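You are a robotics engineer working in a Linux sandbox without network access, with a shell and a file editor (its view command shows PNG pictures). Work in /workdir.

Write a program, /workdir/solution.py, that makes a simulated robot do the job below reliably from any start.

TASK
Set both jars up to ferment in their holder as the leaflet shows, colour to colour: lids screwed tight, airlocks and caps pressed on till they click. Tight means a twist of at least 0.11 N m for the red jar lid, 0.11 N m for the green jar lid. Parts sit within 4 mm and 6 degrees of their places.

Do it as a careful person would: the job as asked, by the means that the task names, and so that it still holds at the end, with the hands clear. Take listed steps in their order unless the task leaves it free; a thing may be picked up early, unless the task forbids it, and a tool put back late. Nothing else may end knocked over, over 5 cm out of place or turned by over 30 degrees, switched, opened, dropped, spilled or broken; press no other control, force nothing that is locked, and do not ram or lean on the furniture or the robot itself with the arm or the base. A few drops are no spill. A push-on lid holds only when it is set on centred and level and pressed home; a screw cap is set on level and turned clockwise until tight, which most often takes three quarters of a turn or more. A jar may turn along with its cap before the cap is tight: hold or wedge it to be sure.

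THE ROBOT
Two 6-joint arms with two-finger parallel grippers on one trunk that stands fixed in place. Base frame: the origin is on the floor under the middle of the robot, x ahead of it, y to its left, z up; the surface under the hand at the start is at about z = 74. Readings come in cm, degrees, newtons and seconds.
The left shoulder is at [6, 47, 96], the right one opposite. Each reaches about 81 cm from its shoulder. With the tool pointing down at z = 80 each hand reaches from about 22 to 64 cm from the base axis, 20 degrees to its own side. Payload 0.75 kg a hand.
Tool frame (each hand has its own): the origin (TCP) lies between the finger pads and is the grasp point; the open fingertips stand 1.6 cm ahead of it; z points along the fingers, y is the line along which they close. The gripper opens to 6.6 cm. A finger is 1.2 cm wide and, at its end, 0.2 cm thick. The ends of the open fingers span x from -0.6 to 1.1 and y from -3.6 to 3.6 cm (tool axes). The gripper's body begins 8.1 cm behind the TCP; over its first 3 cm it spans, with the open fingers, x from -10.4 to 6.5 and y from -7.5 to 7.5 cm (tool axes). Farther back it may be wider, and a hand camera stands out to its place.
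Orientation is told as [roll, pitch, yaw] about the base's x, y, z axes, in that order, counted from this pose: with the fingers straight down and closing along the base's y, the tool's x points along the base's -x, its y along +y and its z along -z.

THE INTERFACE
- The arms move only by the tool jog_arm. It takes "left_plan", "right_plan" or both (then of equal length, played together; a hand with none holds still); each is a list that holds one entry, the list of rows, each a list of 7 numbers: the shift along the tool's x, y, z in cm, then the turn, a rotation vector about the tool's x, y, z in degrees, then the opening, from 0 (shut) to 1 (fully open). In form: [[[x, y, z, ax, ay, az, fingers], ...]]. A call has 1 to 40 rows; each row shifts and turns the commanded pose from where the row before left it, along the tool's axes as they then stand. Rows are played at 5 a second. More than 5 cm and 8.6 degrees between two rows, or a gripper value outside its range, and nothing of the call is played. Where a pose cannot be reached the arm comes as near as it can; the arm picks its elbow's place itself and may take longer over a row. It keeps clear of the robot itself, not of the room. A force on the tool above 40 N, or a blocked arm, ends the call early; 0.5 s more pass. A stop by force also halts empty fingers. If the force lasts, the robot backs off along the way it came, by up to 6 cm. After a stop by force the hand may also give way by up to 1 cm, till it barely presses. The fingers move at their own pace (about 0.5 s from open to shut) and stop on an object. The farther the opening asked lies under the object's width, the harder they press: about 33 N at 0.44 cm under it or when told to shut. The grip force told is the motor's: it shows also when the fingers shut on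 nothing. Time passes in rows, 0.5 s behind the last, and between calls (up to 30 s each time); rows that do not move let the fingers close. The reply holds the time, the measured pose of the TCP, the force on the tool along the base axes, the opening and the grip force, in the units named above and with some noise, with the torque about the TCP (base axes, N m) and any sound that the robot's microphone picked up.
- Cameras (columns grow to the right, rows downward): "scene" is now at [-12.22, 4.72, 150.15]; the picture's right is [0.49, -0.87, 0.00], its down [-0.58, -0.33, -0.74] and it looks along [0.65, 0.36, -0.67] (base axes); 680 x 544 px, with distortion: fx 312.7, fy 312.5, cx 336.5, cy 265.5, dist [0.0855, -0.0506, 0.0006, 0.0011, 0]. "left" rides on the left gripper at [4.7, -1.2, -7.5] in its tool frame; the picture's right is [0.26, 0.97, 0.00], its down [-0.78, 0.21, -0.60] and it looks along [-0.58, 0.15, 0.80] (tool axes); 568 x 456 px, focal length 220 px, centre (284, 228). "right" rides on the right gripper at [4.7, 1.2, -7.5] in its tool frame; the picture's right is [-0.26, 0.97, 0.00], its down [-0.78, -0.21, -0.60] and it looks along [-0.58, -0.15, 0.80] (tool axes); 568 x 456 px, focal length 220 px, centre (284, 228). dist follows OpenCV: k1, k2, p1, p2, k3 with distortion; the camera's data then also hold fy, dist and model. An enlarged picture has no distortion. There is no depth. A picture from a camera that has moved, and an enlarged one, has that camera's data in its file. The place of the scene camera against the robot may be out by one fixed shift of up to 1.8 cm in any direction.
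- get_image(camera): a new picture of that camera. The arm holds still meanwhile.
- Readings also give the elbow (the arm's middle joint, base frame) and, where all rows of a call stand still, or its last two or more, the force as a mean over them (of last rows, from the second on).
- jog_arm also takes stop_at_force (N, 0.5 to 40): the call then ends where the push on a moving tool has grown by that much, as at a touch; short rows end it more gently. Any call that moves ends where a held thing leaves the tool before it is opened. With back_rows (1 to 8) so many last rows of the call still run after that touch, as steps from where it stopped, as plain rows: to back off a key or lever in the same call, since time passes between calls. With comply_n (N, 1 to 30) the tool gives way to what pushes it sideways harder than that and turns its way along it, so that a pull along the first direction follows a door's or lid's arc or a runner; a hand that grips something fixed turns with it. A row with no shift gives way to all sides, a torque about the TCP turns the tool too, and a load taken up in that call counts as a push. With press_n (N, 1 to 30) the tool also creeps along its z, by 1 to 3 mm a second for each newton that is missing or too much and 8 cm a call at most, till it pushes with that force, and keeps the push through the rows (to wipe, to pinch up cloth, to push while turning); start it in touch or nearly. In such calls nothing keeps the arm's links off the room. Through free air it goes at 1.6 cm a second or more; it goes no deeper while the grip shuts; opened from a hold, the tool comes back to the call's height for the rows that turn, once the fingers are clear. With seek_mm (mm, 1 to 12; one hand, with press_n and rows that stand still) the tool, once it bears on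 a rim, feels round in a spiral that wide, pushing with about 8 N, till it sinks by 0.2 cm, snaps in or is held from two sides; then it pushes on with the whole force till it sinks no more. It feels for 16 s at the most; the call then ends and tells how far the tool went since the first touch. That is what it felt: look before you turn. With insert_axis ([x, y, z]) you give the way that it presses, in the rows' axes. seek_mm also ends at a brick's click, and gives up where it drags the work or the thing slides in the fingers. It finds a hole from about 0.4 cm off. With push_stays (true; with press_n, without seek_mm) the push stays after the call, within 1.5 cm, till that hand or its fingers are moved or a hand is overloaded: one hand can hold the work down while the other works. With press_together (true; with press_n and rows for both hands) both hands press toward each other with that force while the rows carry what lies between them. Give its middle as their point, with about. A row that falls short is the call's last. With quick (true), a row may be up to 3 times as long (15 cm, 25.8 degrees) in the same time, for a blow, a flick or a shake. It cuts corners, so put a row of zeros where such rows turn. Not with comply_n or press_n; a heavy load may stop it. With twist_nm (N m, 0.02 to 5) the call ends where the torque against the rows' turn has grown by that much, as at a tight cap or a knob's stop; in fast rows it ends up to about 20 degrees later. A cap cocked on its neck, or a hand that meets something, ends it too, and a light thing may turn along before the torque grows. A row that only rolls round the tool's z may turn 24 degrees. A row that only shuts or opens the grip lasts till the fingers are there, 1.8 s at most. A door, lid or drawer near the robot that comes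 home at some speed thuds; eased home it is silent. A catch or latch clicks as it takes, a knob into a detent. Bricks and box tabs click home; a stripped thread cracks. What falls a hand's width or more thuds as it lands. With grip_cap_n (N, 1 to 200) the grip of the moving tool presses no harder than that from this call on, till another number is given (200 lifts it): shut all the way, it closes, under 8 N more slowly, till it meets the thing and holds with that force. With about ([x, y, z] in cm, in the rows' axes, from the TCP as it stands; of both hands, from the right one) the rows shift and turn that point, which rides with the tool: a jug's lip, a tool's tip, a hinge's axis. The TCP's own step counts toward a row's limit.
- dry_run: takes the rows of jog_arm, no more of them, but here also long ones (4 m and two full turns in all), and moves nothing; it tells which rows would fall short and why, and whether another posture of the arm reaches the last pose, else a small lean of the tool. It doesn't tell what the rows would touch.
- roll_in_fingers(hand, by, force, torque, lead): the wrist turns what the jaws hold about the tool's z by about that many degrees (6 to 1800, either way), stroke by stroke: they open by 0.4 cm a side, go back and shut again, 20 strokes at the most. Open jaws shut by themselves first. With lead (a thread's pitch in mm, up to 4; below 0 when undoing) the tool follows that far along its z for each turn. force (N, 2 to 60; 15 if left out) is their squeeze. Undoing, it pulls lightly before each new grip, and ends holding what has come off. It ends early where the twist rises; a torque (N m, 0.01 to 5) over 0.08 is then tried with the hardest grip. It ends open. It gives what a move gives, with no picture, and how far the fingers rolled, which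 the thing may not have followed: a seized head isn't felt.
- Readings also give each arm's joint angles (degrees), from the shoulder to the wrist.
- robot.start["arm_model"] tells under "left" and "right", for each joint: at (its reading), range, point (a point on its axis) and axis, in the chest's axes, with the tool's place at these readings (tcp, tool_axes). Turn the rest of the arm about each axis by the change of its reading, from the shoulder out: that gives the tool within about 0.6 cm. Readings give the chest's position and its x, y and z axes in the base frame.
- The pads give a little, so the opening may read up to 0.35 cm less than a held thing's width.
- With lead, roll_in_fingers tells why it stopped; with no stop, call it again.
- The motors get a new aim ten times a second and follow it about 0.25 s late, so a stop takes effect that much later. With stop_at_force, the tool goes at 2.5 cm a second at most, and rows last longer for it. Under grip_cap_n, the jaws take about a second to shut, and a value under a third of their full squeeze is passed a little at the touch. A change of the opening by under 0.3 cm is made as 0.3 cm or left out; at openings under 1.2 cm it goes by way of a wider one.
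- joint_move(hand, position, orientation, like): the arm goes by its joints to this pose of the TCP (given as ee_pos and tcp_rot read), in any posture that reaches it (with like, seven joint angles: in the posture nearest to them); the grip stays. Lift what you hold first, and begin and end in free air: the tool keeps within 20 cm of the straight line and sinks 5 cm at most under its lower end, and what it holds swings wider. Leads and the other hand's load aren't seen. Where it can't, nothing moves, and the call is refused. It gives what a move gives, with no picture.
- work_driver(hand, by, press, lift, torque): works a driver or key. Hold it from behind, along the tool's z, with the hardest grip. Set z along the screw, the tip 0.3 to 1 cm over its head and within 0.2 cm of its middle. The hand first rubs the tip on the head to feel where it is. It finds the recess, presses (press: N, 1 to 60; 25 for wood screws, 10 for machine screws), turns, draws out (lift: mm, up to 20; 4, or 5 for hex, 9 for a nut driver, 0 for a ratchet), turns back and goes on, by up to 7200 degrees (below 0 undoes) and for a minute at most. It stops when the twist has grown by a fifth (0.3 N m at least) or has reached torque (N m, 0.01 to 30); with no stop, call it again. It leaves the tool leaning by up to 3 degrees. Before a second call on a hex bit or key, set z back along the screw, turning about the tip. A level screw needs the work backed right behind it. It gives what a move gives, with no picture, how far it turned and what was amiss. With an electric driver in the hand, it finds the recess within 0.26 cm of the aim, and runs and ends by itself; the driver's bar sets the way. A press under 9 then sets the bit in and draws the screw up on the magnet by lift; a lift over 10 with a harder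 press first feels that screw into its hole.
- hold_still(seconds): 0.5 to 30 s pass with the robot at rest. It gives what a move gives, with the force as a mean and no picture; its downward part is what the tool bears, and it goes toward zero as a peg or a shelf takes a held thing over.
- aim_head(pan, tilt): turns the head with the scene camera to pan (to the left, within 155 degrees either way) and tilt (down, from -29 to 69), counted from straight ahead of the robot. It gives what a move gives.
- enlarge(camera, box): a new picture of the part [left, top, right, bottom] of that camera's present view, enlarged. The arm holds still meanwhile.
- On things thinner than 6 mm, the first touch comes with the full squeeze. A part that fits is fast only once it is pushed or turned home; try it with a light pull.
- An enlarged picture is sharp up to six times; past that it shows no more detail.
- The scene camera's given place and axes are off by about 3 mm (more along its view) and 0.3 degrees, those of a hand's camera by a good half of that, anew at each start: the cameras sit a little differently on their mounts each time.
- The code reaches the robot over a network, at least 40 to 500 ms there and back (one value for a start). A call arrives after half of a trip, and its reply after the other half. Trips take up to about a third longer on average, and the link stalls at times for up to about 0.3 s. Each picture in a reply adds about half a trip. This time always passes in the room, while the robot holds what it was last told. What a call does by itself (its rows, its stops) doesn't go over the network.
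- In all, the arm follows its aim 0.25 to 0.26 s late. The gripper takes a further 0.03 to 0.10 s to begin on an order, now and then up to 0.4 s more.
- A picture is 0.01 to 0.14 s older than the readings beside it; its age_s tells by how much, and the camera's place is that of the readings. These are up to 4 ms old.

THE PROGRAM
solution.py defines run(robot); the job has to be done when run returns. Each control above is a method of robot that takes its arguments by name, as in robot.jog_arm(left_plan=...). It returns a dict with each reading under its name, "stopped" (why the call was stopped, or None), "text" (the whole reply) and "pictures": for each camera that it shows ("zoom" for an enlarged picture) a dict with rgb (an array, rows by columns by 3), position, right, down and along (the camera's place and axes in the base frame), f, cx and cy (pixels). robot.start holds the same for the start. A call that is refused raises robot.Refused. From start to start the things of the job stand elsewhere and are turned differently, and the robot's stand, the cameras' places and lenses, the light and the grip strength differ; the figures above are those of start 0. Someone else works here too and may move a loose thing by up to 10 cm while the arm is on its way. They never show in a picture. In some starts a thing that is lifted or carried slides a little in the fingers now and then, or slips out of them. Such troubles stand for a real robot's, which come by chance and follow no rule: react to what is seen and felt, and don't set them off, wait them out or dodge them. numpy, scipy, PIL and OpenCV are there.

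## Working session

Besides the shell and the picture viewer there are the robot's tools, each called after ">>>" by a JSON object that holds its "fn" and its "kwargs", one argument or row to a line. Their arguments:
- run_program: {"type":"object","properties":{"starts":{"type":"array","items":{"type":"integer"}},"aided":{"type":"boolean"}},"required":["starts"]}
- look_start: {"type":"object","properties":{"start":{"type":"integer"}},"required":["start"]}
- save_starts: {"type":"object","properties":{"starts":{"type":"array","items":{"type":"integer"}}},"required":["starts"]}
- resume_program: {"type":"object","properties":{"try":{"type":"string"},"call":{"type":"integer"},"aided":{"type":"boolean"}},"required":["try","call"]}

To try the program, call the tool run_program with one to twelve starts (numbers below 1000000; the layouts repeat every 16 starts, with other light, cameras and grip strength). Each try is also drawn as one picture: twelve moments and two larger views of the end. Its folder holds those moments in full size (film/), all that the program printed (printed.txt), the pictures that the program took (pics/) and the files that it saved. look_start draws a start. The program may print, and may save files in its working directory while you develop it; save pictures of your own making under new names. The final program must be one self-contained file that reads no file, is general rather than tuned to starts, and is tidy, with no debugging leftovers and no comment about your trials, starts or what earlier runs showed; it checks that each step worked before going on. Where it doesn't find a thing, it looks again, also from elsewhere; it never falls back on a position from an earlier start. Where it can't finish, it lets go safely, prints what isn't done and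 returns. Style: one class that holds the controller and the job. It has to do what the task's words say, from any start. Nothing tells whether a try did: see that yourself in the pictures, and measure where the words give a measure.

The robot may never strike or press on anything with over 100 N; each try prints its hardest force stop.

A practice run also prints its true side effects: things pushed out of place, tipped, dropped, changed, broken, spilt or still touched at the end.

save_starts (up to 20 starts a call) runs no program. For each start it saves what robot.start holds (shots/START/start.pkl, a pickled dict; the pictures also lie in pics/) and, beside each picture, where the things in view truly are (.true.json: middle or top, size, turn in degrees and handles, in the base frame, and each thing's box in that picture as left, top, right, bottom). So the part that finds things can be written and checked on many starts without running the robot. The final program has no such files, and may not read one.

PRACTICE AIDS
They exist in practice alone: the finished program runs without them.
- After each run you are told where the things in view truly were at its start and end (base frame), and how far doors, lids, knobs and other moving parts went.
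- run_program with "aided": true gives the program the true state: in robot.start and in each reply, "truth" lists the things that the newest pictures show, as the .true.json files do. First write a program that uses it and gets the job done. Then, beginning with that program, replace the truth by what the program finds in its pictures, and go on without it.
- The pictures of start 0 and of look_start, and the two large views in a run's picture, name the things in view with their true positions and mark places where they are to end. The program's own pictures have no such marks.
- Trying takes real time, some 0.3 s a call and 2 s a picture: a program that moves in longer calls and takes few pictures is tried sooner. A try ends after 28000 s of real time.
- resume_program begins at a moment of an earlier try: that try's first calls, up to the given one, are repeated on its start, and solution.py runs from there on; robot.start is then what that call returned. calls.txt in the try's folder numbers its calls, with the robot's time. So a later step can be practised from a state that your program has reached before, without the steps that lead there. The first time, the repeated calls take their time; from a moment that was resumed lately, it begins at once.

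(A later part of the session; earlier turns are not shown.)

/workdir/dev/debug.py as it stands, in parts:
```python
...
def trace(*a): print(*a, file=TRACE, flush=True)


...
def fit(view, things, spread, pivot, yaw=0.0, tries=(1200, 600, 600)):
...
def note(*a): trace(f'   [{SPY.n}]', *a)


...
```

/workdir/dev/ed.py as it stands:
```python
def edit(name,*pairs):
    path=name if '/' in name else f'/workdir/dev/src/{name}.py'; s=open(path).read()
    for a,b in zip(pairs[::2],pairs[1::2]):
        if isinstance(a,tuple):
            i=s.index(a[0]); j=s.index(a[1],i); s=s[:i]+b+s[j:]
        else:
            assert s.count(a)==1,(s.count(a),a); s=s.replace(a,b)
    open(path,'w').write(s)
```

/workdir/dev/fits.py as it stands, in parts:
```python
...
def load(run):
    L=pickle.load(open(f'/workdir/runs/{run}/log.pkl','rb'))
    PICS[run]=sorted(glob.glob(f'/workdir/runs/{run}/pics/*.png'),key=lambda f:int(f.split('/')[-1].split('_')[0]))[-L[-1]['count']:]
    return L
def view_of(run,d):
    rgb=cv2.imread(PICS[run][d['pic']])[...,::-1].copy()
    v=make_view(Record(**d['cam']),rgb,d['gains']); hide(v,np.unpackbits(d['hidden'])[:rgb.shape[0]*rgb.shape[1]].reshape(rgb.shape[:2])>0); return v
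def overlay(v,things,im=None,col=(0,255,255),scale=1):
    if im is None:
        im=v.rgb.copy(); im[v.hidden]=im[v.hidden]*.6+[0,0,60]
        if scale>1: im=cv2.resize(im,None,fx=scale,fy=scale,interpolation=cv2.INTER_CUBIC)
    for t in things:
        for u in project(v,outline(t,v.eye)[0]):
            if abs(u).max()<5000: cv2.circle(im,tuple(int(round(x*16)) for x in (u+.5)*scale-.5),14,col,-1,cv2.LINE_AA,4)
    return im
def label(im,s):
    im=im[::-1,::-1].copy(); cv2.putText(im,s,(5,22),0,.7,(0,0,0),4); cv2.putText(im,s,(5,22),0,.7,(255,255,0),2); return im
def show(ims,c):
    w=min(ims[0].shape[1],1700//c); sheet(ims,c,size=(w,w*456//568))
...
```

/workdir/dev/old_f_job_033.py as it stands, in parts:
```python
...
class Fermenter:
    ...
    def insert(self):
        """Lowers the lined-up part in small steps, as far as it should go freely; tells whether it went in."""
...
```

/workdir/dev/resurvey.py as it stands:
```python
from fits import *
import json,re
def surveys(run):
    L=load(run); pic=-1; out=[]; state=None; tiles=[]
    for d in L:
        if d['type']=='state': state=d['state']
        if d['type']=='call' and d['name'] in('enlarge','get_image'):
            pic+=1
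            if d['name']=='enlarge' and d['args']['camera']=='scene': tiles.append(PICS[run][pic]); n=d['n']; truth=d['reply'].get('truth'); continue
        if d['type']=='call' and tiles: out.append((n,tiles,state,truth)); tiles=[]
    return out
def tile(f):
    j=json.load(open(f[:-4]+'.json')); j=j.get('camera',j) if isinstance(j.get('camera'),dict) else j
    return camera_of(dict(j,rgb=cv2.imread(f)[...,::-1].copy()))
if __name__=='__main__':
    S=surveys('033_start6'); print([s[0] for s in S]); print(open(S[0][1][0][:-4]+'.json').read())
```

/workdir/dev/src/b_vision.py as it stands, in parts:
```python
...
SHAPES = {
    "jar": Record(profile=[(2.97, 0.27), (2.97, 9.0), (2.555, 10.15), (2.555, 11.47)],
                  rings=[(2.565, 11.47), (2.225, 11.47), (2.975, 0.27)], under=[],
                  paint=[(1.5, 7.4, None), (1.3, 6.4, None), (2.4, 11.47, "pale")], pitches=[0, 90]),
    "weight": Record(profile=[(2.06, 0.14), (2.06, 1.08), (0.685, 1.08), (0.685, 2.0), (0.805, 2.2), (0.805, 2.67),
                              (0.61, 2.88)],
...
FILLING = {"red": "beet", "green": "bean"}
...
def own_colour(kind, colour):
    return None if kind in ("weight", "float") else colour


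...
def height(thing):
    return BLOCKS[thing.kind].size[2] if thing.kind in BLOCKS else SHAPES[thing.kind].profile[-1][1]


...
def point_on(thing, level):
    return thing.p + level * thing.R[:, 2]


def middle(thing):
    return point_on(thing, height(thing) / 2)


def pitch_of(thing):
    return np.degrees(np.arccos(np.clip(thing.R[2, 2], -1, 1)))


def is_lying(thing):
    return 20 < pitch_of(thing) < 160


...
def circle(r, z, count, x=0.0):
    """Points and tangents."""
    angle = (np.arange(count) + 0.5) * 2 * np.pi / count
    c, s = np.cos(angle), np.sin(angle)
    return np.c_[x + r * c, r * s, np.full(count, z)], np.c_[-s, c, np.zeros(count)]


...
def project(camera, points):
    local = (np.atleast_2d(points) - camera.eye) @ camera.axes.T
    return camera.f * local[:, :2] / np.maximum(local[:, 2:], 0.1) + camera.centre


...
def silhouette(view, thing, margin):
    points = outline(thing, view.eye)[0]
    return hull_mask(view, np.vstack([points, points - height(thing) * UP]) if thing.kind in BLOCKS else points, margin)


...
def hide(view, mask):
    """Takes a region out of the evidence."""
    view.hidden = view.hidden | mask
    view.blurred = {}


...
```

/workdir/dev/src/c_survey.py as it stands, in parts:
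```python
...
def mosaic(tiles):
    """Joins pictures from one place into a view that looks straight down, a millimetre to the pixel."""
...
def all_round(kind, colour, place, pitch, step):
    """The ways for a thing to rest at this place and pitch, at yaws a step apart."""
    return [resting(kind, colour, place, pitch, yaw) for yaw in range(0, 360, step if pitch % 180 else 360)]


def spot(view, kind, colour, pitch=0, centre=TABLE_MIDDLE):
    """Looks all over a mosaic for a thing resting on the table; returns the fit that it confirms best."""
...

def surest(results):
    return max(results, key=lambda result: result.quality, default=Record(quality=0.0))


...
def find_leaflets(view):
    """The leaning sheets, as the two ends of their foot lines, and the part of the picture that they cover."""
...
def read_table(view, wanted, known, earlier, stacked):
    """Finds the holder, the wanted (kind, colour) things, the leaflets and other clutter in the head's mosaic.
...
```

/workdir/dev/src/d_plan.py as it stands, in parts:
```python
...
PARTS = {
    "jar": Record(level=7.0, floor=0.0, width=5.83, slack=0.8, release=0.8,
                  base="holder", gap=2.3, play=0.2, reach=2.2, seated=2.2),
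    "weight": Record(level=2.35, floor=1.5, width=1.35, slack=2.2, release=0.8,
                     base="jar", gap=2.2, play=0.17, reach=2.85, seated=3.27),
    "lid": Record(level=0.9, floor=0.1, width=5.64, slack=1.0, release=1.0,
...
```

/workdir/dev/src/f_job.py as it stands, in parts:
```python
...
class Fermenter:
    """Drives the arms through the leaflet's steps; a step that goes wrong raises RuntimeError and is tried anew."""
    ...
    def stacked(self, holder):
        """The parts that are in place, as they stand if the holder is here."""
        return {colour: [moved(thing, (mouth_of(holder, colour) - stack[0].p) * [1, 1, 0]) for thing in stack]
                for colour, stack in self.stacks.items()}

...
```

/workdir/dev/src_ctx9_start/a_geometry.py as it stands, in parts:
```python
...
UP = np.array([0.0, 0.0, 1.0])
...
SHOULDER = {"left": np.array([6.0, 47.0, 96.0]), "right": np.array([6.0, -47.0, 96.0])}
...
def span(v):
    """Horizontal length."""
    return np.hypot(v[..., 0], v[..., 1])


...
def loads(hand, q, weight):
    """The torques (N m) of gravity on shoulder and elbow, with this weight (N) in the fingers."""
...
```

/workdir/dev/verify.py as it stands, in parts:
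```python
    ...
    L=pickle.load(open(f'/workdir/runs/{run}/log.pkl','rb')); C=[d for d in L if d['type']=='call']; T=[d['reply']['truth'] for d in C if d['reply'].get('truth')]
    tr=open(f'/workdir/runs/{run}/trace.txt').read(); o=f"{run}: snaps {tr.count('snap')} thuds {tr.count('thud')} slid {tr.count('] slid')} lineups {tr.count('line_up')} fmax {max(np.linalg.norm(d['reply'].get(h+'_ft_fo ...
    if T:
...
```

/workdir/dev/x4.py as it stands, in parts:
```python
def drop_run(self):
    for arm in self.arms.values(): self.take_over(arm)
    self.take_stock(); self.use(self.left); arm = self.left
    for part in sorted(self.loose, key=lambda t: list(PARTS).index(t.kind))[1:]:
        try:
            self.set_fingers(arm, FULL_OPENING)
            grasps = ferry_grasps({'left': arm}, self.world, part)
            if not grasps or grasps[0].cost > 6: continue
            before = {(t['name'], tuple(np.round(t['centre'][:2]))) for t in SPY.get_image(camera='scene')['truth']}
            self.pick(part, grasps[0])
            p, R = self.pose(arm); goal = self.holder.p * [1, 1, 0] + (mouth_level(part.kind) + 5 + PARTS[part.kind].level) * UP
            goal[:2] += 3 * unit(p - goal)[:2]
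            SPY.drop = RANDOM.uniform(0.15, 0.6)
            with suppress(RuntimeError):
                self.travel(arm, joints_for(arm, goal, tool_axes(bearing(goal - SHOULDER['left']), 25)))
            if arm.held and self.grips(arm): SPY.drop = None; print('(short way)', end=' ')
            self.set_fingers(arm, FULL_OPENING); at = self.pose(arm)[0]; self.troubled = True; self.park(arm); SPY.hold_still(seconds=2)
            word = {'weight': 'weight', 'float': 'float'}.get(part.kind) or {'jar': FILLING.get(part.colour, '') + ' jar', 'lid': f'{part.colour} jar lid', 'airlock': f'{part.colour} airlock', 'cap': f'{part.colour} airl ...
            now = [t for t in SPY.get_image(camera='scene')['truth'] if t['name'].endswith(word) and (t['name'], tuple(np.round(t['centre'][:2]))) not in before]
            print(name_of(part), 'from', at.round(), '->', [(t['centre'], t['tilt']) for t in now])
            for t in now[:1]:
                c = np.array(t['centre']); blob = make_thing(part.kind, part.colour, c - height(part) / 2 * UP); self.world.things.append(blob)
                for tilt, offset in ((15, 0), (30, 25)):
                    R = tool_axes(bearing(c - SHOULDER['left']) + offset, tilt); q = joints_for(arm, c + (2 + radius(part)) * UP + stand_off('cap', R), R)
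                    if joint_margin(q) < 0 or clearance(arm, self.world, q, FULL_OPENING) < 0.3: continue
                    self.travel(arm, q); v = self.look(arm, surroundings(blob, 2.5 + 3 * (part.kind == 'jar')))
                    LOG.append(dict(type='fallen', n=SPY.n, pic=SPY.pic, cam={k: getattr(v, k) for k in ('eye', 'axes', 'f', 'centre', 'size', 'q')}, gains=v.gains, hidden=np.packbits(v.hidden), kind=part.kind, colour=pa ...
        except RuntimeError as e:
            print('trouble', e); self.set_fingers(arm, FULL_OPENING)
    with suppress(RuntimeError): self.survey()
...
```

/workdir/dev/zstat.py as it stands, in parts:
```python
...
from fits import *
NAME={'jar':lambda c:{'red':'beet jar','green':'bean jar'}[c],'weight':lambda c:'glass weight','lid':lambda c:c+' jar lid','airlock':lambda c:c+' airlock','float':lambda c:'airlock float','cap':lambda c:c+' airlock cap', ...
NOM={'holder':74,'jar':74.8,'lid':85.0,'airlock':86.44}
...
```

```bash
cd /workdir
for s in 49 50 52; do echo == $s; grep -E "TROUBLE|pose q|righting|TEST|loose" runs/040_start$s/trace.txt | cut -c1-150 | sed "s/'//g" | awk '!(/loose/ && ++n>4)' | head -34; done
```

```text
== 49
   [12] loose [red jar, green jar, red lid, green lid, red airlock, green airlock, weight, weight, red cap, green cap, float, f
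   [76] TROUBLE TEST overturned jar
   [85] loose [red jar, red lid, green lid, red airlock, green airlock, weight, weight, red cap, green cap, float, float, green
   [94] pose q0.71 pitch 90 [52.6  38.76 76.9 ]
   [94] righting left 47.99999968863902 cost 2.1 pitch 0 [55. 33. 74.]
   [110] TROUBLE the green jar had fallen over
   [119] loose [red jar, green jar, red lid, green lid, red airlock, green airlock, weight, red cap, green cap, float, float, w
   [128] pose q0.80 pitch 0 [55.69 33.6  79.69]
   [186] TROUBLE TEST overturned jar
   [195] loose [red lid, green lid, red airlock, green airlock, weight, weight, red cap, green cap, float, float]
   [244] TROUBLE no red jar is to be seen
   [302] TROUBLE no red jar is to be seen
   [360] TROUBLE no red jar is to be seen
   [418] TROUBLE no red jar is to be seen
   [476] TROUBLE no red jar is to be seen
   [534] TROUBLE no red jar is to be seen
   [592] TROUBLE no red jar is to be seen
   [615] TROUBLE TEST overturned weight
   [633] pose q0.95 pitch 0 [63.35 34.52 75.42]
   [642] pose q0.90 pitch 0 [48.78 33.69 75.36]
   [700] TROUBLE TEST overturned lid
   [718] pose q0.82 pitch 0 [38.44 24.57 75.33]
   [867] TROUBLE TEST overturned float
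   [885] pose q0.93 pitch 0 [ 39.24 -15.77  75.64]
   [895] pose q0.62 pitch 90 [53.7  37.66 74.95]
   [895] TROUBLE neither hand can set the float upright
   [913] pose q0.93 pitch 0 [ 39.22 -15.75  75.7 ]
   [923] pose q0.60 pitch 90 [53.79 36.56 75.03]
   [923] TROUBLE neither hand can set the float upright
   [941] pose q0.94 pitch 0 [ 39.23 -15.77  75.65]
   [951] pose q0.57 pitch 90 [55.02 40.72 74.99]
   [951] TROUBLE neither hand can set the float upright
   [969] pose q0.93 pitch 0 [ 39.27 -15.76  75.65]
   [979] pose q0.60 pitch 90 [54.34 41.64 74.94]
== 50
   [12] loose [red jar, green jar, red lid, green lid, red airlock, green airlock, weight, weight, red cap, green cap, float, f
   [75] TROUBLE TEST overturned jar
   [85] loose [red jar, red lid, green lid, red airlock, green airlock, weight, weight, red cap, green cap, float, float, green
   [91] pose q0.80 pitch 90 [34.76 27.14 76.84]
   [91] righting left 54.000002947917636 cost 0.9 pitch 0 [40.  9. 74.]
   [107] TROUBLE the green jar had fallen over
   [116] loose [red jar, green jar, red lid, green lid, red airlock, green airlock, weight, weight, red cap, green cap, float, 
   [125] pose q0.81 pitch 0 [40.2   8.11 79.59]
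   [181] TROUBLE TEST overturned jar
   [191] loose [red lid, green lid, red airlock, green airlock, weight, weight, red cap, green cap, float, float, red jar]
   [200] pose q0.76 pitch 90 [37.17  8.26 76.76]
   [200] righting left -53.99999864298417 cost 1.0 pitch 0 [34.  9. 74.]
   [216] TROUBLE the red jar had fallen over
   [234] pose q0.79 pitch 0 [33.93  8.12 79.57]
   [289] TROUBLE TEST overturned weight
   [308] pose q0.91 pitch 0 [57.84 28.44 75.49]
   [357] TROUBLE neither hand can get at the weight
   [366] TROUBLE neither hand can get at the weight
   [374] TROUBLE neither hand can get at the weight
   [382] TROUBLE neither hand can get at the weight
   [390] TROUBLE neither hand can get at the weight
   [398] TROUBLE neither hand can get at the weight
   [406] TROUBLE neither hand can get at the weight
   [414] TROUBLE neither hand can get at the weight
   [437] TROUBLE TEST overturned lid
   [455] pose q0.83 pitch 0 [34.15 19.36 75.38]
   [601] TROUBLE TEST overturned float
   [617] pose q0.93 pitch 0 [ 28.21 -19.58  75.66]
   [626] pose q0.53 pitch 90 [33.49 -0.45 75.03]
   [626] righting right 60.00000023335879 cost 7.1 pitch 0 [37.  3. 74.]
   [630] TROUBLE the float is not where it was
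   [646] pose q0.94 pitch 0 [ 28.21 -19.59  75.65]
   [655] pose q0.52 pitch 90 [33.    0.08 75.  ]
   [655] righting right 54.00000010295676 cost 4.8 pitch 0 [34. 15. 74.]
== 52
   [12] loose [red jar, green jar, red lid, green lid, red airlock, green airlock, weight, weight, red cap, green cap, float, f
   [74] TROUBLE TEST overturned jar
   [83] loose [red jar, red lid, green lid, red airlock, green airlock, weight, weight, red cap, green cap, float, float, green
   [92] pose q0.54 pitch 90 [51.32 17.55 77.03]
   [92] righting left 60.00000006429846 cost 3.4 pitch 0 [34. 24. 74.]
   [108] TROUBLE the green jar is not where it was
   [118] loose [red jar, red lid, green lid, red airlock, green airlock, weight, weight, red cap, green cap, float, float]
   [142] pose q0.55 pitch 90 [34.84 25.19 76.97]
   [142] righting left 68.00000047898331 cost 2.9 pitch 0 [52. 24. 74.]
   [158] TROUBLE the green jar is not where it was
   [167] loose [red jar, red lid, green lid, red airlock, green airlock, weight, weight, red cap, green cap, float, float, gree
   [176] pose q0.78 pitch 90 [38.49 23.35 76.88]
   [176] righting left -48.000001512961916 cost 1.0 pitch 0 [37. 24. 74.]
   [192] TROUBLE the green jar had fallen over
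   [210] pose q0.84 pitch 0 [36.65 23.52 79.78]
   [268] TROUBLE TEST overturned jar
   [287] pose q0.56 pitch 90 [35.5  17.08 76.89]
   [287] righting left -54.00000014981474 cost 1.0 pitch 0 [40. 21. 74.]
   [292] TROUBLE the red jar is not where it was
   [311] pose q0.56 pitch 90 [35.56 17.08 76.86]
   [311] righting left -53.99999999609416 cost 1.0 pitch 0 [40. 21. 74.]
   [316] TROUBLE the red jar is not where it was
   [335] pose q0.55 pitch 90 [35.53 17.08 76.87]
   [335] righting left -53.99999989963857 cost 1.0 pitch 0 [40. 21. 74.]
   [340] TROUBLE the red jar is not where it was
   [359] pose q0.55 pitch 90 [35.53 17.07 76.89]
   [359] righting left -53.99999979785537 cost 1.0 pitch 0 [40. 21. 74.]
   [364] TROUBLE the red jar is not where it was
   [383] pose q0.56 pitch 90 [35.53 17.07 76.89]
   [383] righting left -53.999999730960255 cost 1.0 pitch 0 [40. 21. 74.]
   [388] TROUBLE the red jar is not where it was
   [407] pose q0.55 pitch 90 [35.52 17.1  76.89]
   [407] righting left -53.99999964432719 cost 1.0 pitch 0 [40. 21. 74.]
   [412] TROUBLE the red jar is not where it was
```

```bash
cd /workdir/dev && cat > poses.py <<'E'
# usage: poses.py RUN:CALL ... -> the best fit in each of the views of the inspection that ended at that call
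from fits import *
ims=[]
for a in sys.argv[1:]:
    run,n=a.split(':'); n=int(n); F=[d for d in load(run) if d['type']=='fit' and d['n']==n and d['tries']==[1500]]
    cams={}
    for d in F: cams.setdefault(tuple(d['cam']['q']),[]).append(d)
    for k,D in enumerate(cams.values()):
        d=dict(max(D,key=lambda d:d['quality'])); d['pic']-=len(cams)-1-k; v=view_of(run,d)
        ims.append(label(overlay(v,d['out']),f"{run[-2:]}:{n} {d['things'][0].kind} q{d['quality']:.2f} p{pitch_of(d['out'][0]):.0f}"))
show(ims,6)
E
python3 poses.py 040_start52:92 040_start52:287 040_start49:94 040_start50:200 040_start50:626 040_start49:895
```

```text
(no output)
```

View /workdir/pics/a.png

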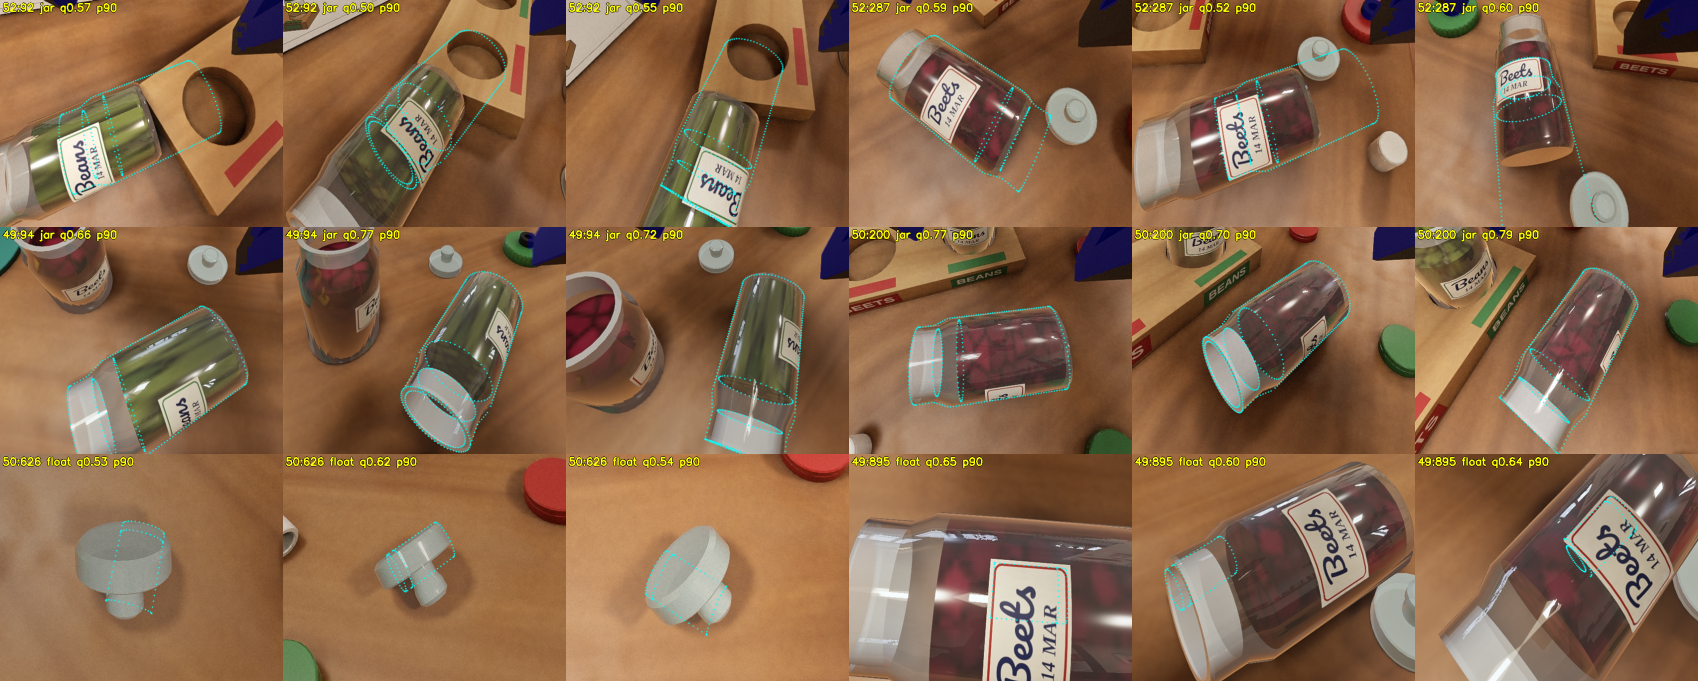

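```bash
cd /workdir/dev && cat > t_fallen.py <<'E'
# replays the first survey after each test overturn
from resurvey import *
import time
NAMES={'jar':lambda c:FILLING[c]+' jar','weight':lambda c:'glass weight','float':lambda c:'airlock float','lid':lambda c:c+' jar lid','cap':lambda c:c+' airlock cap','airlock':lambda c:c+' airlock'}
def cases(run):
    tr=open(f'/workdir/runs/{run}/trace.txt').read(); S=surveys(run)
    for n in map(int,re.findall(r'\[(\d+)\] TROUBLE (?:TEST overturned|the left arm was stopped.*held thing)',tr)):
        s=next(s for s in S if s[0]>n); job=Record(**pickle.loads(s[2])); yield (run,n,s[1],job,s[3])
def replay(tiles,job):
    step=job.step; own=own_colour(step.kind,step.colour)
    gone=min([p for p in job.loose if (p.kind,p.colour)==(step.kind,own)],key=lambda p:span(p.p-SHOULDER['left']))
    known=[p for p in job.loose if p is not gone]
    wanted=[(k,own_colour(k,c)) for k in PARTS for c in FILLING]
    for t in sum(job.stacks.values(),[]): wanted.remove((t.kind,t.colour))
    v=mosaic([tile(f) for f in tiles])
    return v,read_table(v,wanted,known,job.world,lambda h:Fermenter.stacked(job,h)),own
if __name__=='__main__':
    ims=[]
    for run in sys.argv[1:]:
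        for run,n,tiles,job,truth in cases(run):
            t0=time.time(); v,T,own=replay(tiles,job); k=job.step.kind
            off=np.array([t for t in truth if t['name']=='jar holder'][0]['centre'])[:2]-T.holder.p[:2]
            true=[(t['centre'][:2],t['tilt']) for t in truth if t['name']==NAMES[k](job.step.colour)]
            got=[((middle(t)[:2]+off).round(1).tolist(),round(pitch_of(t))) for t in T.things if (t.kind,t.colour)==(k,own)]
            print(run[-2:],n,k,f'{time.time()-t0:.0f}s true',true,'got',got)
            im=overlay(v,T.things); odd=[t for t in truth if t['name']==NAMES[k](job.step.colour) and t['tilt']>10]
            if odd:
                c=project(v,np.array(odd[0]['centre'])-[*off,0])[0].astype(int); c=np.clip(c,[125,100],v.size-[125,100])
                ims.append(label(cv2.resize(im[c[1]-100:c[1]+100,c[0]-125:c[0]+125][::-1,::-1],(568,456)),f'{run[-2:]}:{n} {k}'))
    show(ims,5)
E
python3 - <<'E'
import sys; sys.path.insert(0,'/workdir/dev')
from ed import edit
edit('b_vision',
'''JAR_INSIDE = [(2.76, 8.14), (2.25, 9.91)]
''','''JAR_INSIDE = [(2.76, 8.14), (2.25, 9.91)]
# The colours of a jar on its side, clear of its label.
JAR_SIDE = [(1.8, 1.2, None), (1.8, 1.9, None), (1.8, 7.5, None), (1.6, 10.7, "pale")]
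''',
'''        patches = [(circle(r, z, int(5 + 5 * r))[0], colour or own) for r, z, colour in SHAPES[thing.kind].paint]
''','''        samples = JAR_SIDE if thing.kind == "jar" and is_lying(thing) else SHAPES[thing.kind].paint
        patches = [(circle(r, z, int(5 + 5 * r))[0], colour or own) for r, z, colour in samples]
''')
edit('c_survey',
'''        forms = [(thing, tint, middle(thing) - centre) for thing in all_round(kind, colour, centre, pitch, 12)]
''','''        forms = [(thing, tint, (point_on(thing, 1.5) if kind == "jar" else middle(thing)) - centre)
                 for thing in all_round(kind, colour, centre, pitch, 12)]
''',
('def find_things(','def read_table('),
'''def find_things(view, wanted, known):
    """Finds the wanted (kind, colour) things, first where they are known to have been.

    On a later look the others may have fallen over, and one that shows nowhere may only be hidden.
    """
    order, things, unseen = ["jar", "lid", "airlock", "weight", "cap", "float"], [], []
    sought = sorted(wanted, key=lambda entry: order.index(entry[0]))

    def keep(thing):
        things.append(thing)
        hide(view, silhouette(view, thing, 2))

    for thing in known:
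        result = fit(view, [thing], np.array([0.6, 0.6, 0, 0, 0, 5 * is_lying(thing)]), middle(thing))
        if result.quality > 0.68:
            keep(result.thing)
            sought.remove((thing.kind, thing.colour))
        else:
            unseen.append(thing)
    for kind, colour in sought:
        result = surest(spot(view, kind, colour, pitch) for pitch in SHAPES[kind].pitches[:2 if known else 1])
        same = [thing for thing in unseen if (thing.kind, thing.colour) == (kind, colour)]
        note(kind, colour, "q%.2f" % result.quality, result.quality and middle(result.thing), result.quality and round(pitch_of(result.thing)), len(same))
        if result.quality > (0.68 if same else 0.6):
            keep(result.thing)
        elif same:
            keep(same[0])
            unseen = [thing for thing in unseen if thing is not same[0]]
    rack = spot(view, "rack", None)
    if rack.quality > 0.6:
        keep(rack.thing)
    return things


''')
E
sed -i 's/^PICS={}$/PICS={}\ndef note(*a): print("    ",*a)/' fits.py
python3 t_fallen.py 038_start49 040_start49 040_start50 040_start52 2>&1 | tail -60
```

```text
     jar red q0.81 [50.27 35.8  76.97] 90 0
49 116 jar 4s true [([51.0, 35.1], 90)] got [([51.1, 35.2], 90)]
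     jar green q0.75 [52.53 38.76 76.97] 90 0
49 76 jar 3s true [([53.3, 38.1], 90)] got [([53.3, 38.1], 90)]
Traceback (most recent call last):
  File "/workdir/dev/t_fallen.py", line 21, in <module>
    t0=time.time(); v,T,own=replay(tiles,job); k=job.step.kind
                            ~~~~~~^^^^^^^^^^^
  File "/workdir/dev/t_fallen.py", line 11, in replay
    gone=min([p for p in job.loose if (p.kind,p.colour)==(step.kind,own)],key=lambda p:span(p.p-SHOULDER['left']))
ValueError: min() iterable argument is empty
```

View /workdir/pics/a.png

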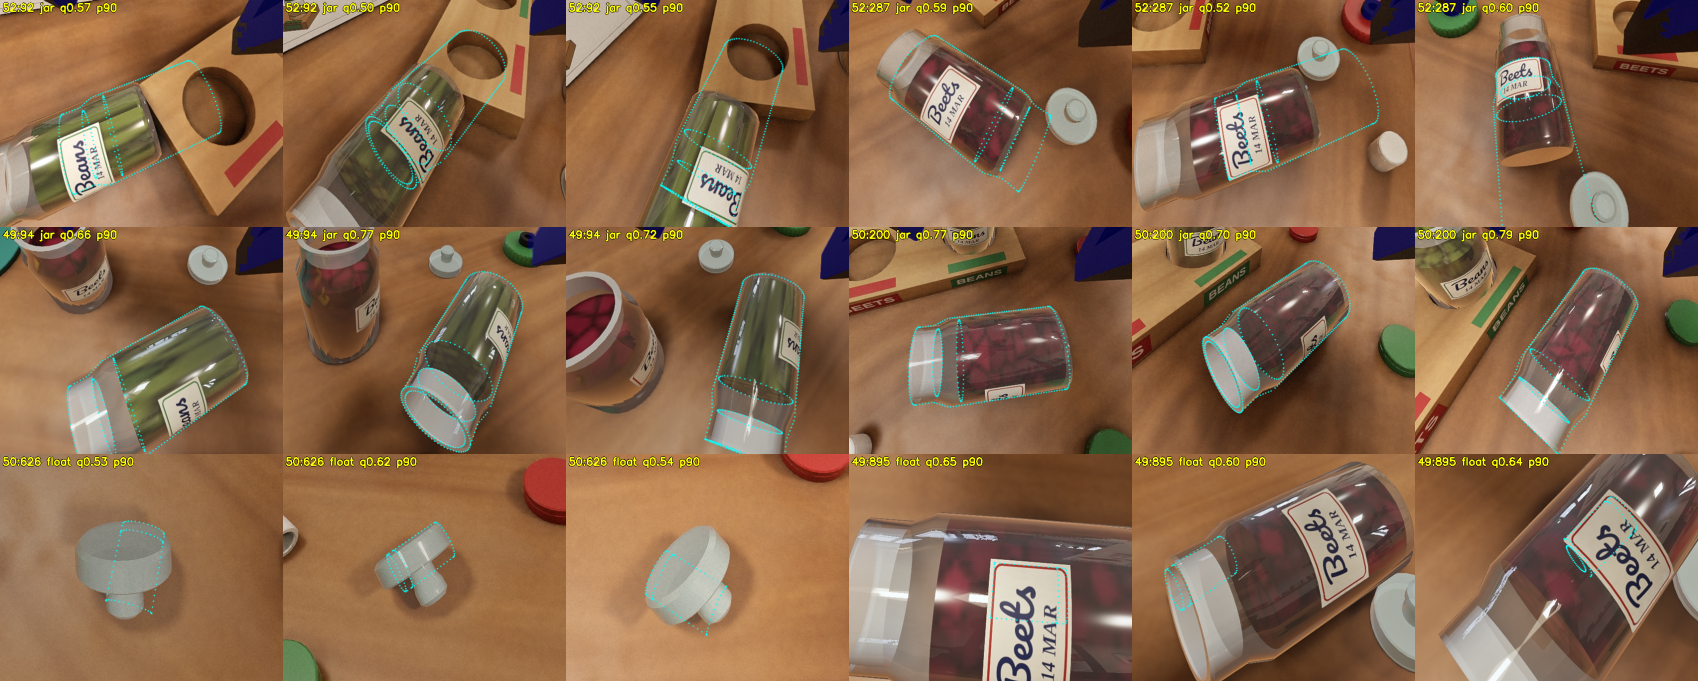

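```bash
cd /workdir/dev && sed -i "s/if d\['type'\]=='state': state=d\['state'\]/if d['type']=='state' and not tiles: state=d['state']/" resurvey.py && python3 t_fallen.py 038_start49 040_start49 040_start50 040_start52 2>&1 | tail -60
```

```text
     jar red q0.81 [50.27 35.8  76.97] 90 0
49 116 jar 3s true [([51.0, 35.1], 90)] got [([51.1, 35.2], 90)]
     jar green q0.75 [52.53 38.76 76.97] 90 0
49 76 jar 3s true [([53.3, 38.1], 90)] got [([53.3, 38.1], 90)]
     jar red q0.69 [52.81 38.55 76.97] 90 0
49 186 jar 3s true [([53.5, 37.8], 90)] got [([53.6, 37.9], 90)]
     jar red q0.68 [52.95 38.52 76.97] 90 0
     weight None q0.92 [48.78 33.75 75.44] 0 1
49 615 jar 4s true [([53.7, 37.8], 90)] got [([53.8, 37.9], 90)]
     jar red q0.69 [52.95 38.52 76.97] 90 0
     lid green q0.95 [38.38 24.62 75.44] 0 0
49 700 lid 4s true [([39.2, 24.0], 0)] got [([39.2, 24.0], 0)]
     jar red q0.68 [52.95 38.52 76.97] 90 0
     float None q0.85 [86.59  7.94 74.98] 90 0
49 867 float 4s true [([49.3, 16.4], 88), ([40.1, -16.4], 0)] got [([40.1, -16.4], 0), ([87.4, 7.3], 90)]
     jar green q0.80 [34.73 27.17 76.97] 90 0
50 75 jar 3s true [([34.7, 26.0], 90)] got [([34.8, 26.1], 90)]
     jar red q0.77 [37.2   8.22 76.97] 90 0
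50 181 jar 3s true [([37.2, 7.1], 90)] got [([37.2, 7.2], 90)]
     weight None q0.56 [33.06 -0.25 75.43] 127 0
50 289 weight 3s true [([32.5, -1.8], 126), ([57.6, 27.4], 0)] got [([57.8, 27.4], 0)]
Traceback (most recent call last):
  File "/workdir/dev/t_fallen.py", line 21, in <module>
    t0=time.time(); v,T,own=replay(tiles,job); k=job.step.kind
                            ~~~~~~^^^^^^^^^^^
  File "/workdir/dev/t_fallen.py", line 11, in replay
    gone=min([p for p in job.loose if (p.kind,p.colour)==(step.kind,own)],key=lambda p:span(p.p-SHOULDER['left']))
ValueError: min() iterable argument is empty
```

```bash
cd /workdir/dev && python3 - <<'E'
import sys; sys.path.insert(0,'/workdir/dev')
from ed import edit
edit('/workdir/dev/t_fallen.py',
"key=lambda p:span(p.p-SHOULDER['left']))","key=lambda p:span(p.p-SHOULDER['left']),default=None)",
"            t0=time.time();","            if len(ONLY) and job.step.kind not in ONLY: continue\n            t0=time.time();",
"    for run in sys.argv[1:]:","    ONLY=[a for a in sys.argv[1:] if a in PARTS]\n    for run in [a for a in sys.argv[1:] if a not in PARTS]:")
E
python3 t_fallen.py 040_start49 040_start50 040_start52 2>&1 | tail -22
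```

```text
     jar red q0.68 [52.95 38.52 76.97] 90 0
     float None q0.85 [86.59  7.94 74.98] 90 0
49 867 float 5s true [([49.3, 16.4], 88), ([40.1, -16.4], 0)] got [([40.1, -16.4], 0), ([87.4, 7.3], 90)]
     jar green q0.80 [34.73 27.17 76.97] 90 0
50 75 jar 3s true [([34.7, 26.0], 90)] got [([34.8, 26.1], 90)]
     jar red q0.77 [37.2   8.22 76.97] 90 0
50 181 jar 3s true [([37.2, 7.1], 90)] got [([37.2, 7.2], 90)]
     weight None q0.56 [33.06 -0.25 75.43] 127 0
50 289 weight 3s true [([32.5, -1.8], 126), ([57.6, 27.4], 0)] got [([57.8, 27.4], 0)]
     lid green q0.94 [34.15 19.32 75.45] 0 1
     weight None q0.87 [32.47 -0.68 75.43] 127 0
50 437 weight 4s true [([32.5, -1.8], 126), ([48.5, 2.1], 0)] got [([32.5, -1.8], 127)]
     weight None q0.59 [33.02 -0.26 75.43] 127 1
     float None q0.89 [34.15  9.08 74.99] 90 0
50 601 float 5s true [([34.2, 8.0], 88), ([28.5, -20.8], 0)] got [([28.4, -20.7], 0), ([34.2, 8.0], 90)]
     jar green q0.77 [51.08 22.68 76.97] 90 0
52 74 jar 3s true [([49.8, 23.3], 90)] got [([49.9, 23.3], 90)]
     jar red q0.65 [39.58 19.48 76.97] 90 0
52 268 jar 3s true [([38.4, 20.1], 90)] got [([38.2, 20.1], 90)]
     jar red q0.66 [39.65 19.33 76.97] 90 0
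     weight None q0.91 [33.93 29.59 75.43] 127 1
52 460 jar 4s true [([38.4, 20.1], 90)] got [([38.3, 20.0], 90)]
```

View /workdir/pics/a.png

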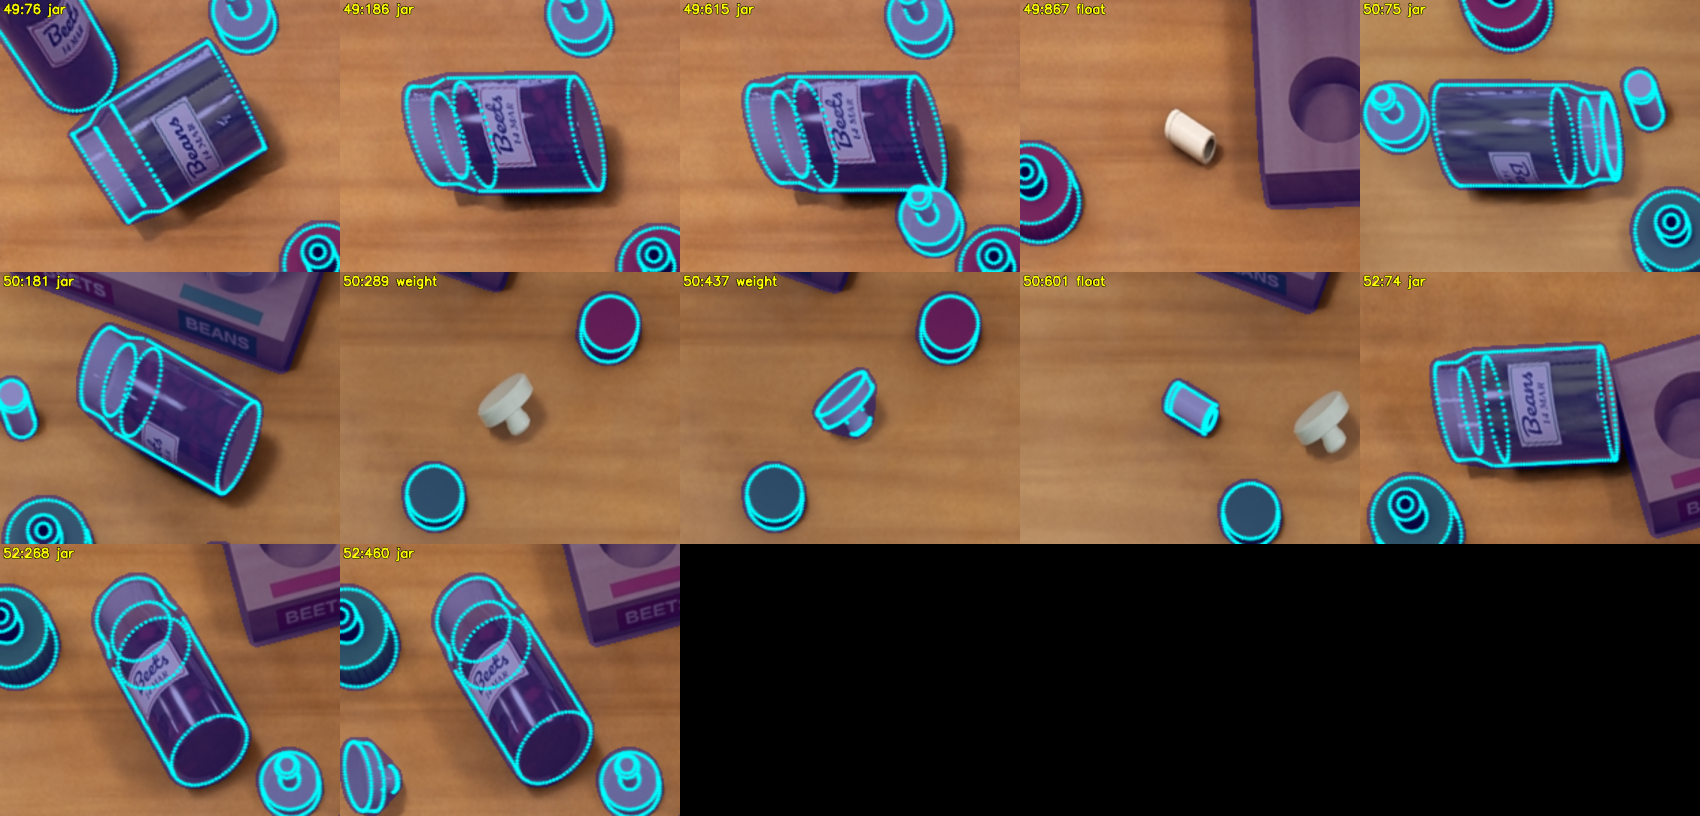

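```bash
cd /workdir/dev && sed -n 36,66p src/c_survey.py && cat > t_f2.py <<'E'
from t_fallen import *
import t_fallen,fits
C=[]
for run in ('040_start49','040_start50','040_start52'):
    tr=open(f'/workdir/runs/{run}/trace.txt').read()
    for s in surveys(run)[1:]:
        odd=[t for t in s[3] if t['tilt']>10 and t['name'] in('glass weight','airlock float')]
        if odd and s[2]: C.append((run,s,odd))
C=C[::3]; out=[]
for run,s,odd in C:
    job=Record(**pickle.loads(s[2])); v=mosaic([tile(f) for f in s[1]]); v.eye=v.eye-job.world.sag*UP; hide(v,find_leaflets(v)[1])
    off=np.array([t for t in s[3] if t['name']=='jar holder'][0]['centre'])[:2]-job.holder.p[:2]
    for t in job.world.things:
        if t.kind in PARTS and all(np.linalg.norm(middle(t)[:2]+off-o['centre'][:2])>2.5 for o in odd) and t.p[0]<80: hide(v,silhouette(v,t,2))
    out.append((run,s[0],v,[(('weight' if 'weight' in o['name'] else 'float'),np.array(o['centre'][:2])-off) for o in odd]))
pickle.dump(out,open('/tmp/f2.pkl','wb')); print(len(out))
E
python3 t_f2.py
```

```text
def spot(view, kind, colour, pitch=0, centre=TABLE_MIDDLE):
    """Looks all over a mosaic for a thing resting on the table; returns the fit that it confirms best."""
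    turns, tint = kind in BLOCKS or pitch % 180 > 0, FILLING[colour] if kind == "jar" else colour or "pale"
    if kind in BLOCKS:
        marks = [("red", (-5.5, -4, 3)), ("green", (5.5, -4, 3))] if kind == "holder" else [("dark", (-3.5, 0, 2))]
        forms = [(make_thing(kind, None, centre, rotation(0, 0, yaw)), tint, rotation(0, 0, yaw) @ at)
                 for tint, at in marks for yaw in range(0, 360, 6)]
    elif turns:
        forms = [(thing, tint, (point_on(thing, 1.5) if kind == "jar" else middle(thing)) - centre)
                 for thing in all_round(kind, colour, centre, pitch, 12)]
    else:
        marks = {"jar": [(0, 0, 7)], "float": [(0, 0, 3.1)]}.get(kind, [(-1.6, 0, 1.3), (1.6, 0, 1.3)])
        forms = [(resting(kind, colour, centre, pitch), tint, np.array(at)) for at in marks]
    seeds = {tint: 4 * np.argwhere((colour_map(view, tint) & ~view.hidden)[::4, ::4])[:, ::-1] for _, tint, _ in forms}
    guesses = []
    for thing, tint, at in forms:
        shifts = back_project(view, seeds[tint][::len(seeds[tint]) * len(forms) // 120000 + 1], TABLE + at[2]) - at - centre
        points, channels, weights = template(view, [thing], 70)
        flow = (shifts @ pixel_motion(view, points, centre)[..., :3].reshape(-1, 3).T).reshape(len(shifts), len(points), 2)
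        cues = sample(view, 3 if turns else 1.5, (project(view, points) + flow).astype(np.float32), channels) * weights
        scores = cues[:, channels < SLOPES].sum(1) * (0.1 + cues[:, channels >= SLOPES].sum(1))
        guesses += [(scores[i], thing, shifts[i]) for i in np.argsort(-scores)[:600 // len(forms)]]
    shortlist = []
    for _, thing, shift in sorted(guesses, key=lambda guess: -guess[0]):
        guess = moved(thing, shift)
        if len(shortlist) < 7 and all(span(guess.p - t.p) > 1.5 or abs(guess.R - t.R).max() > 0.4 for t in shortlist):
            shortlist.append(guess)
    spread = np.array([0.5, 0.5, 0, 0, 0, 5 * turns])
    return surest(fit(view, [guess], spread, middle(guess), tries=[1200]) for guess in shortlist)

12
```

```bash
cd /workdir/dev && cat > t_f3.py <<'E'
from fits import *
import time,inspect as I
src=open('src/c_survey.py').read(); body=src[src.index('def spot(view'):src.index('def surest')]
D=pickle.load(open('/tmp/f2.pkl','rb'))
reach=lambda b:b.replace('''        points, channels, weights = template''','''        shifts = shifts[(shifts + centre)[:, 0] < 80]\n        points, channels, weights = template''')
V={'reach':reach(body),
 'reach+14':reach(body).replace('< 7 and','< 14 and'),
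 'reach+blur':reach(body).replace('3 if turns else 1.5','3 if turns and height(thing) > 4 else 1.5'),
 'reach+spread':reach(body).replace('5 * turns','12 * turns'),
 'reach+14+spread':reach(body).replace('5 * turns','12 * turns').replace('< 7 and','< 14 and'),
}
for name,b in V.items():
    exec(b); o=[]; t0=time.time()
    for run,n,v,odd in D:
        for kind,c in odd:
            r=spot(v,kind,None,SHAPES[kind].pitches[1]); o.append(f"{kind[0]}{r.quality:.2f}"+('' if np.linalg.norm(middle(r.thing)[:2]-c)<.5 else '!'))
    print(name,f'{time.time()-t0:.0f}s',*o)
E
python3 t_f3.py
```

```text
reach 6s f0.84 f0.83 f0.84 w0.87 w0.87 w0.87 w0.87 f0.89 w0.87 f0.92 w0.87 f0.89 w0.92 w0.91 w0.92
reach+14 8s f0.84! f0.85! f0.85! w0.87 w0.87 w0.87 w0.87 f0.89 w0.87 f0.92 w0.87 f0.89 w0.92 w0.91 w0.92
reach+blur 5s f0.88! f0.87! f0.84! w0.87 w0.87 w0.87 w0.87 f0.89 w0.87 f0.92 w0.87 f0.89 w0.92 w0.91 w0.92
reach+spread 5s f0.84 f0.85 f0.85 w0.87 w0.87 w0.86 w0.87 f0.88 w0.87 f0.93 w0.87 f0.89 w0.93 w0.93 w0.93
reach+14+spread 8s f0.85! f0.85 f0.85 w0.87 w0.87 w0.86 w0.87 f0.88 w0.87 f0.93 w0.87 f0.89 w0.93 w0.93 w0.93
```

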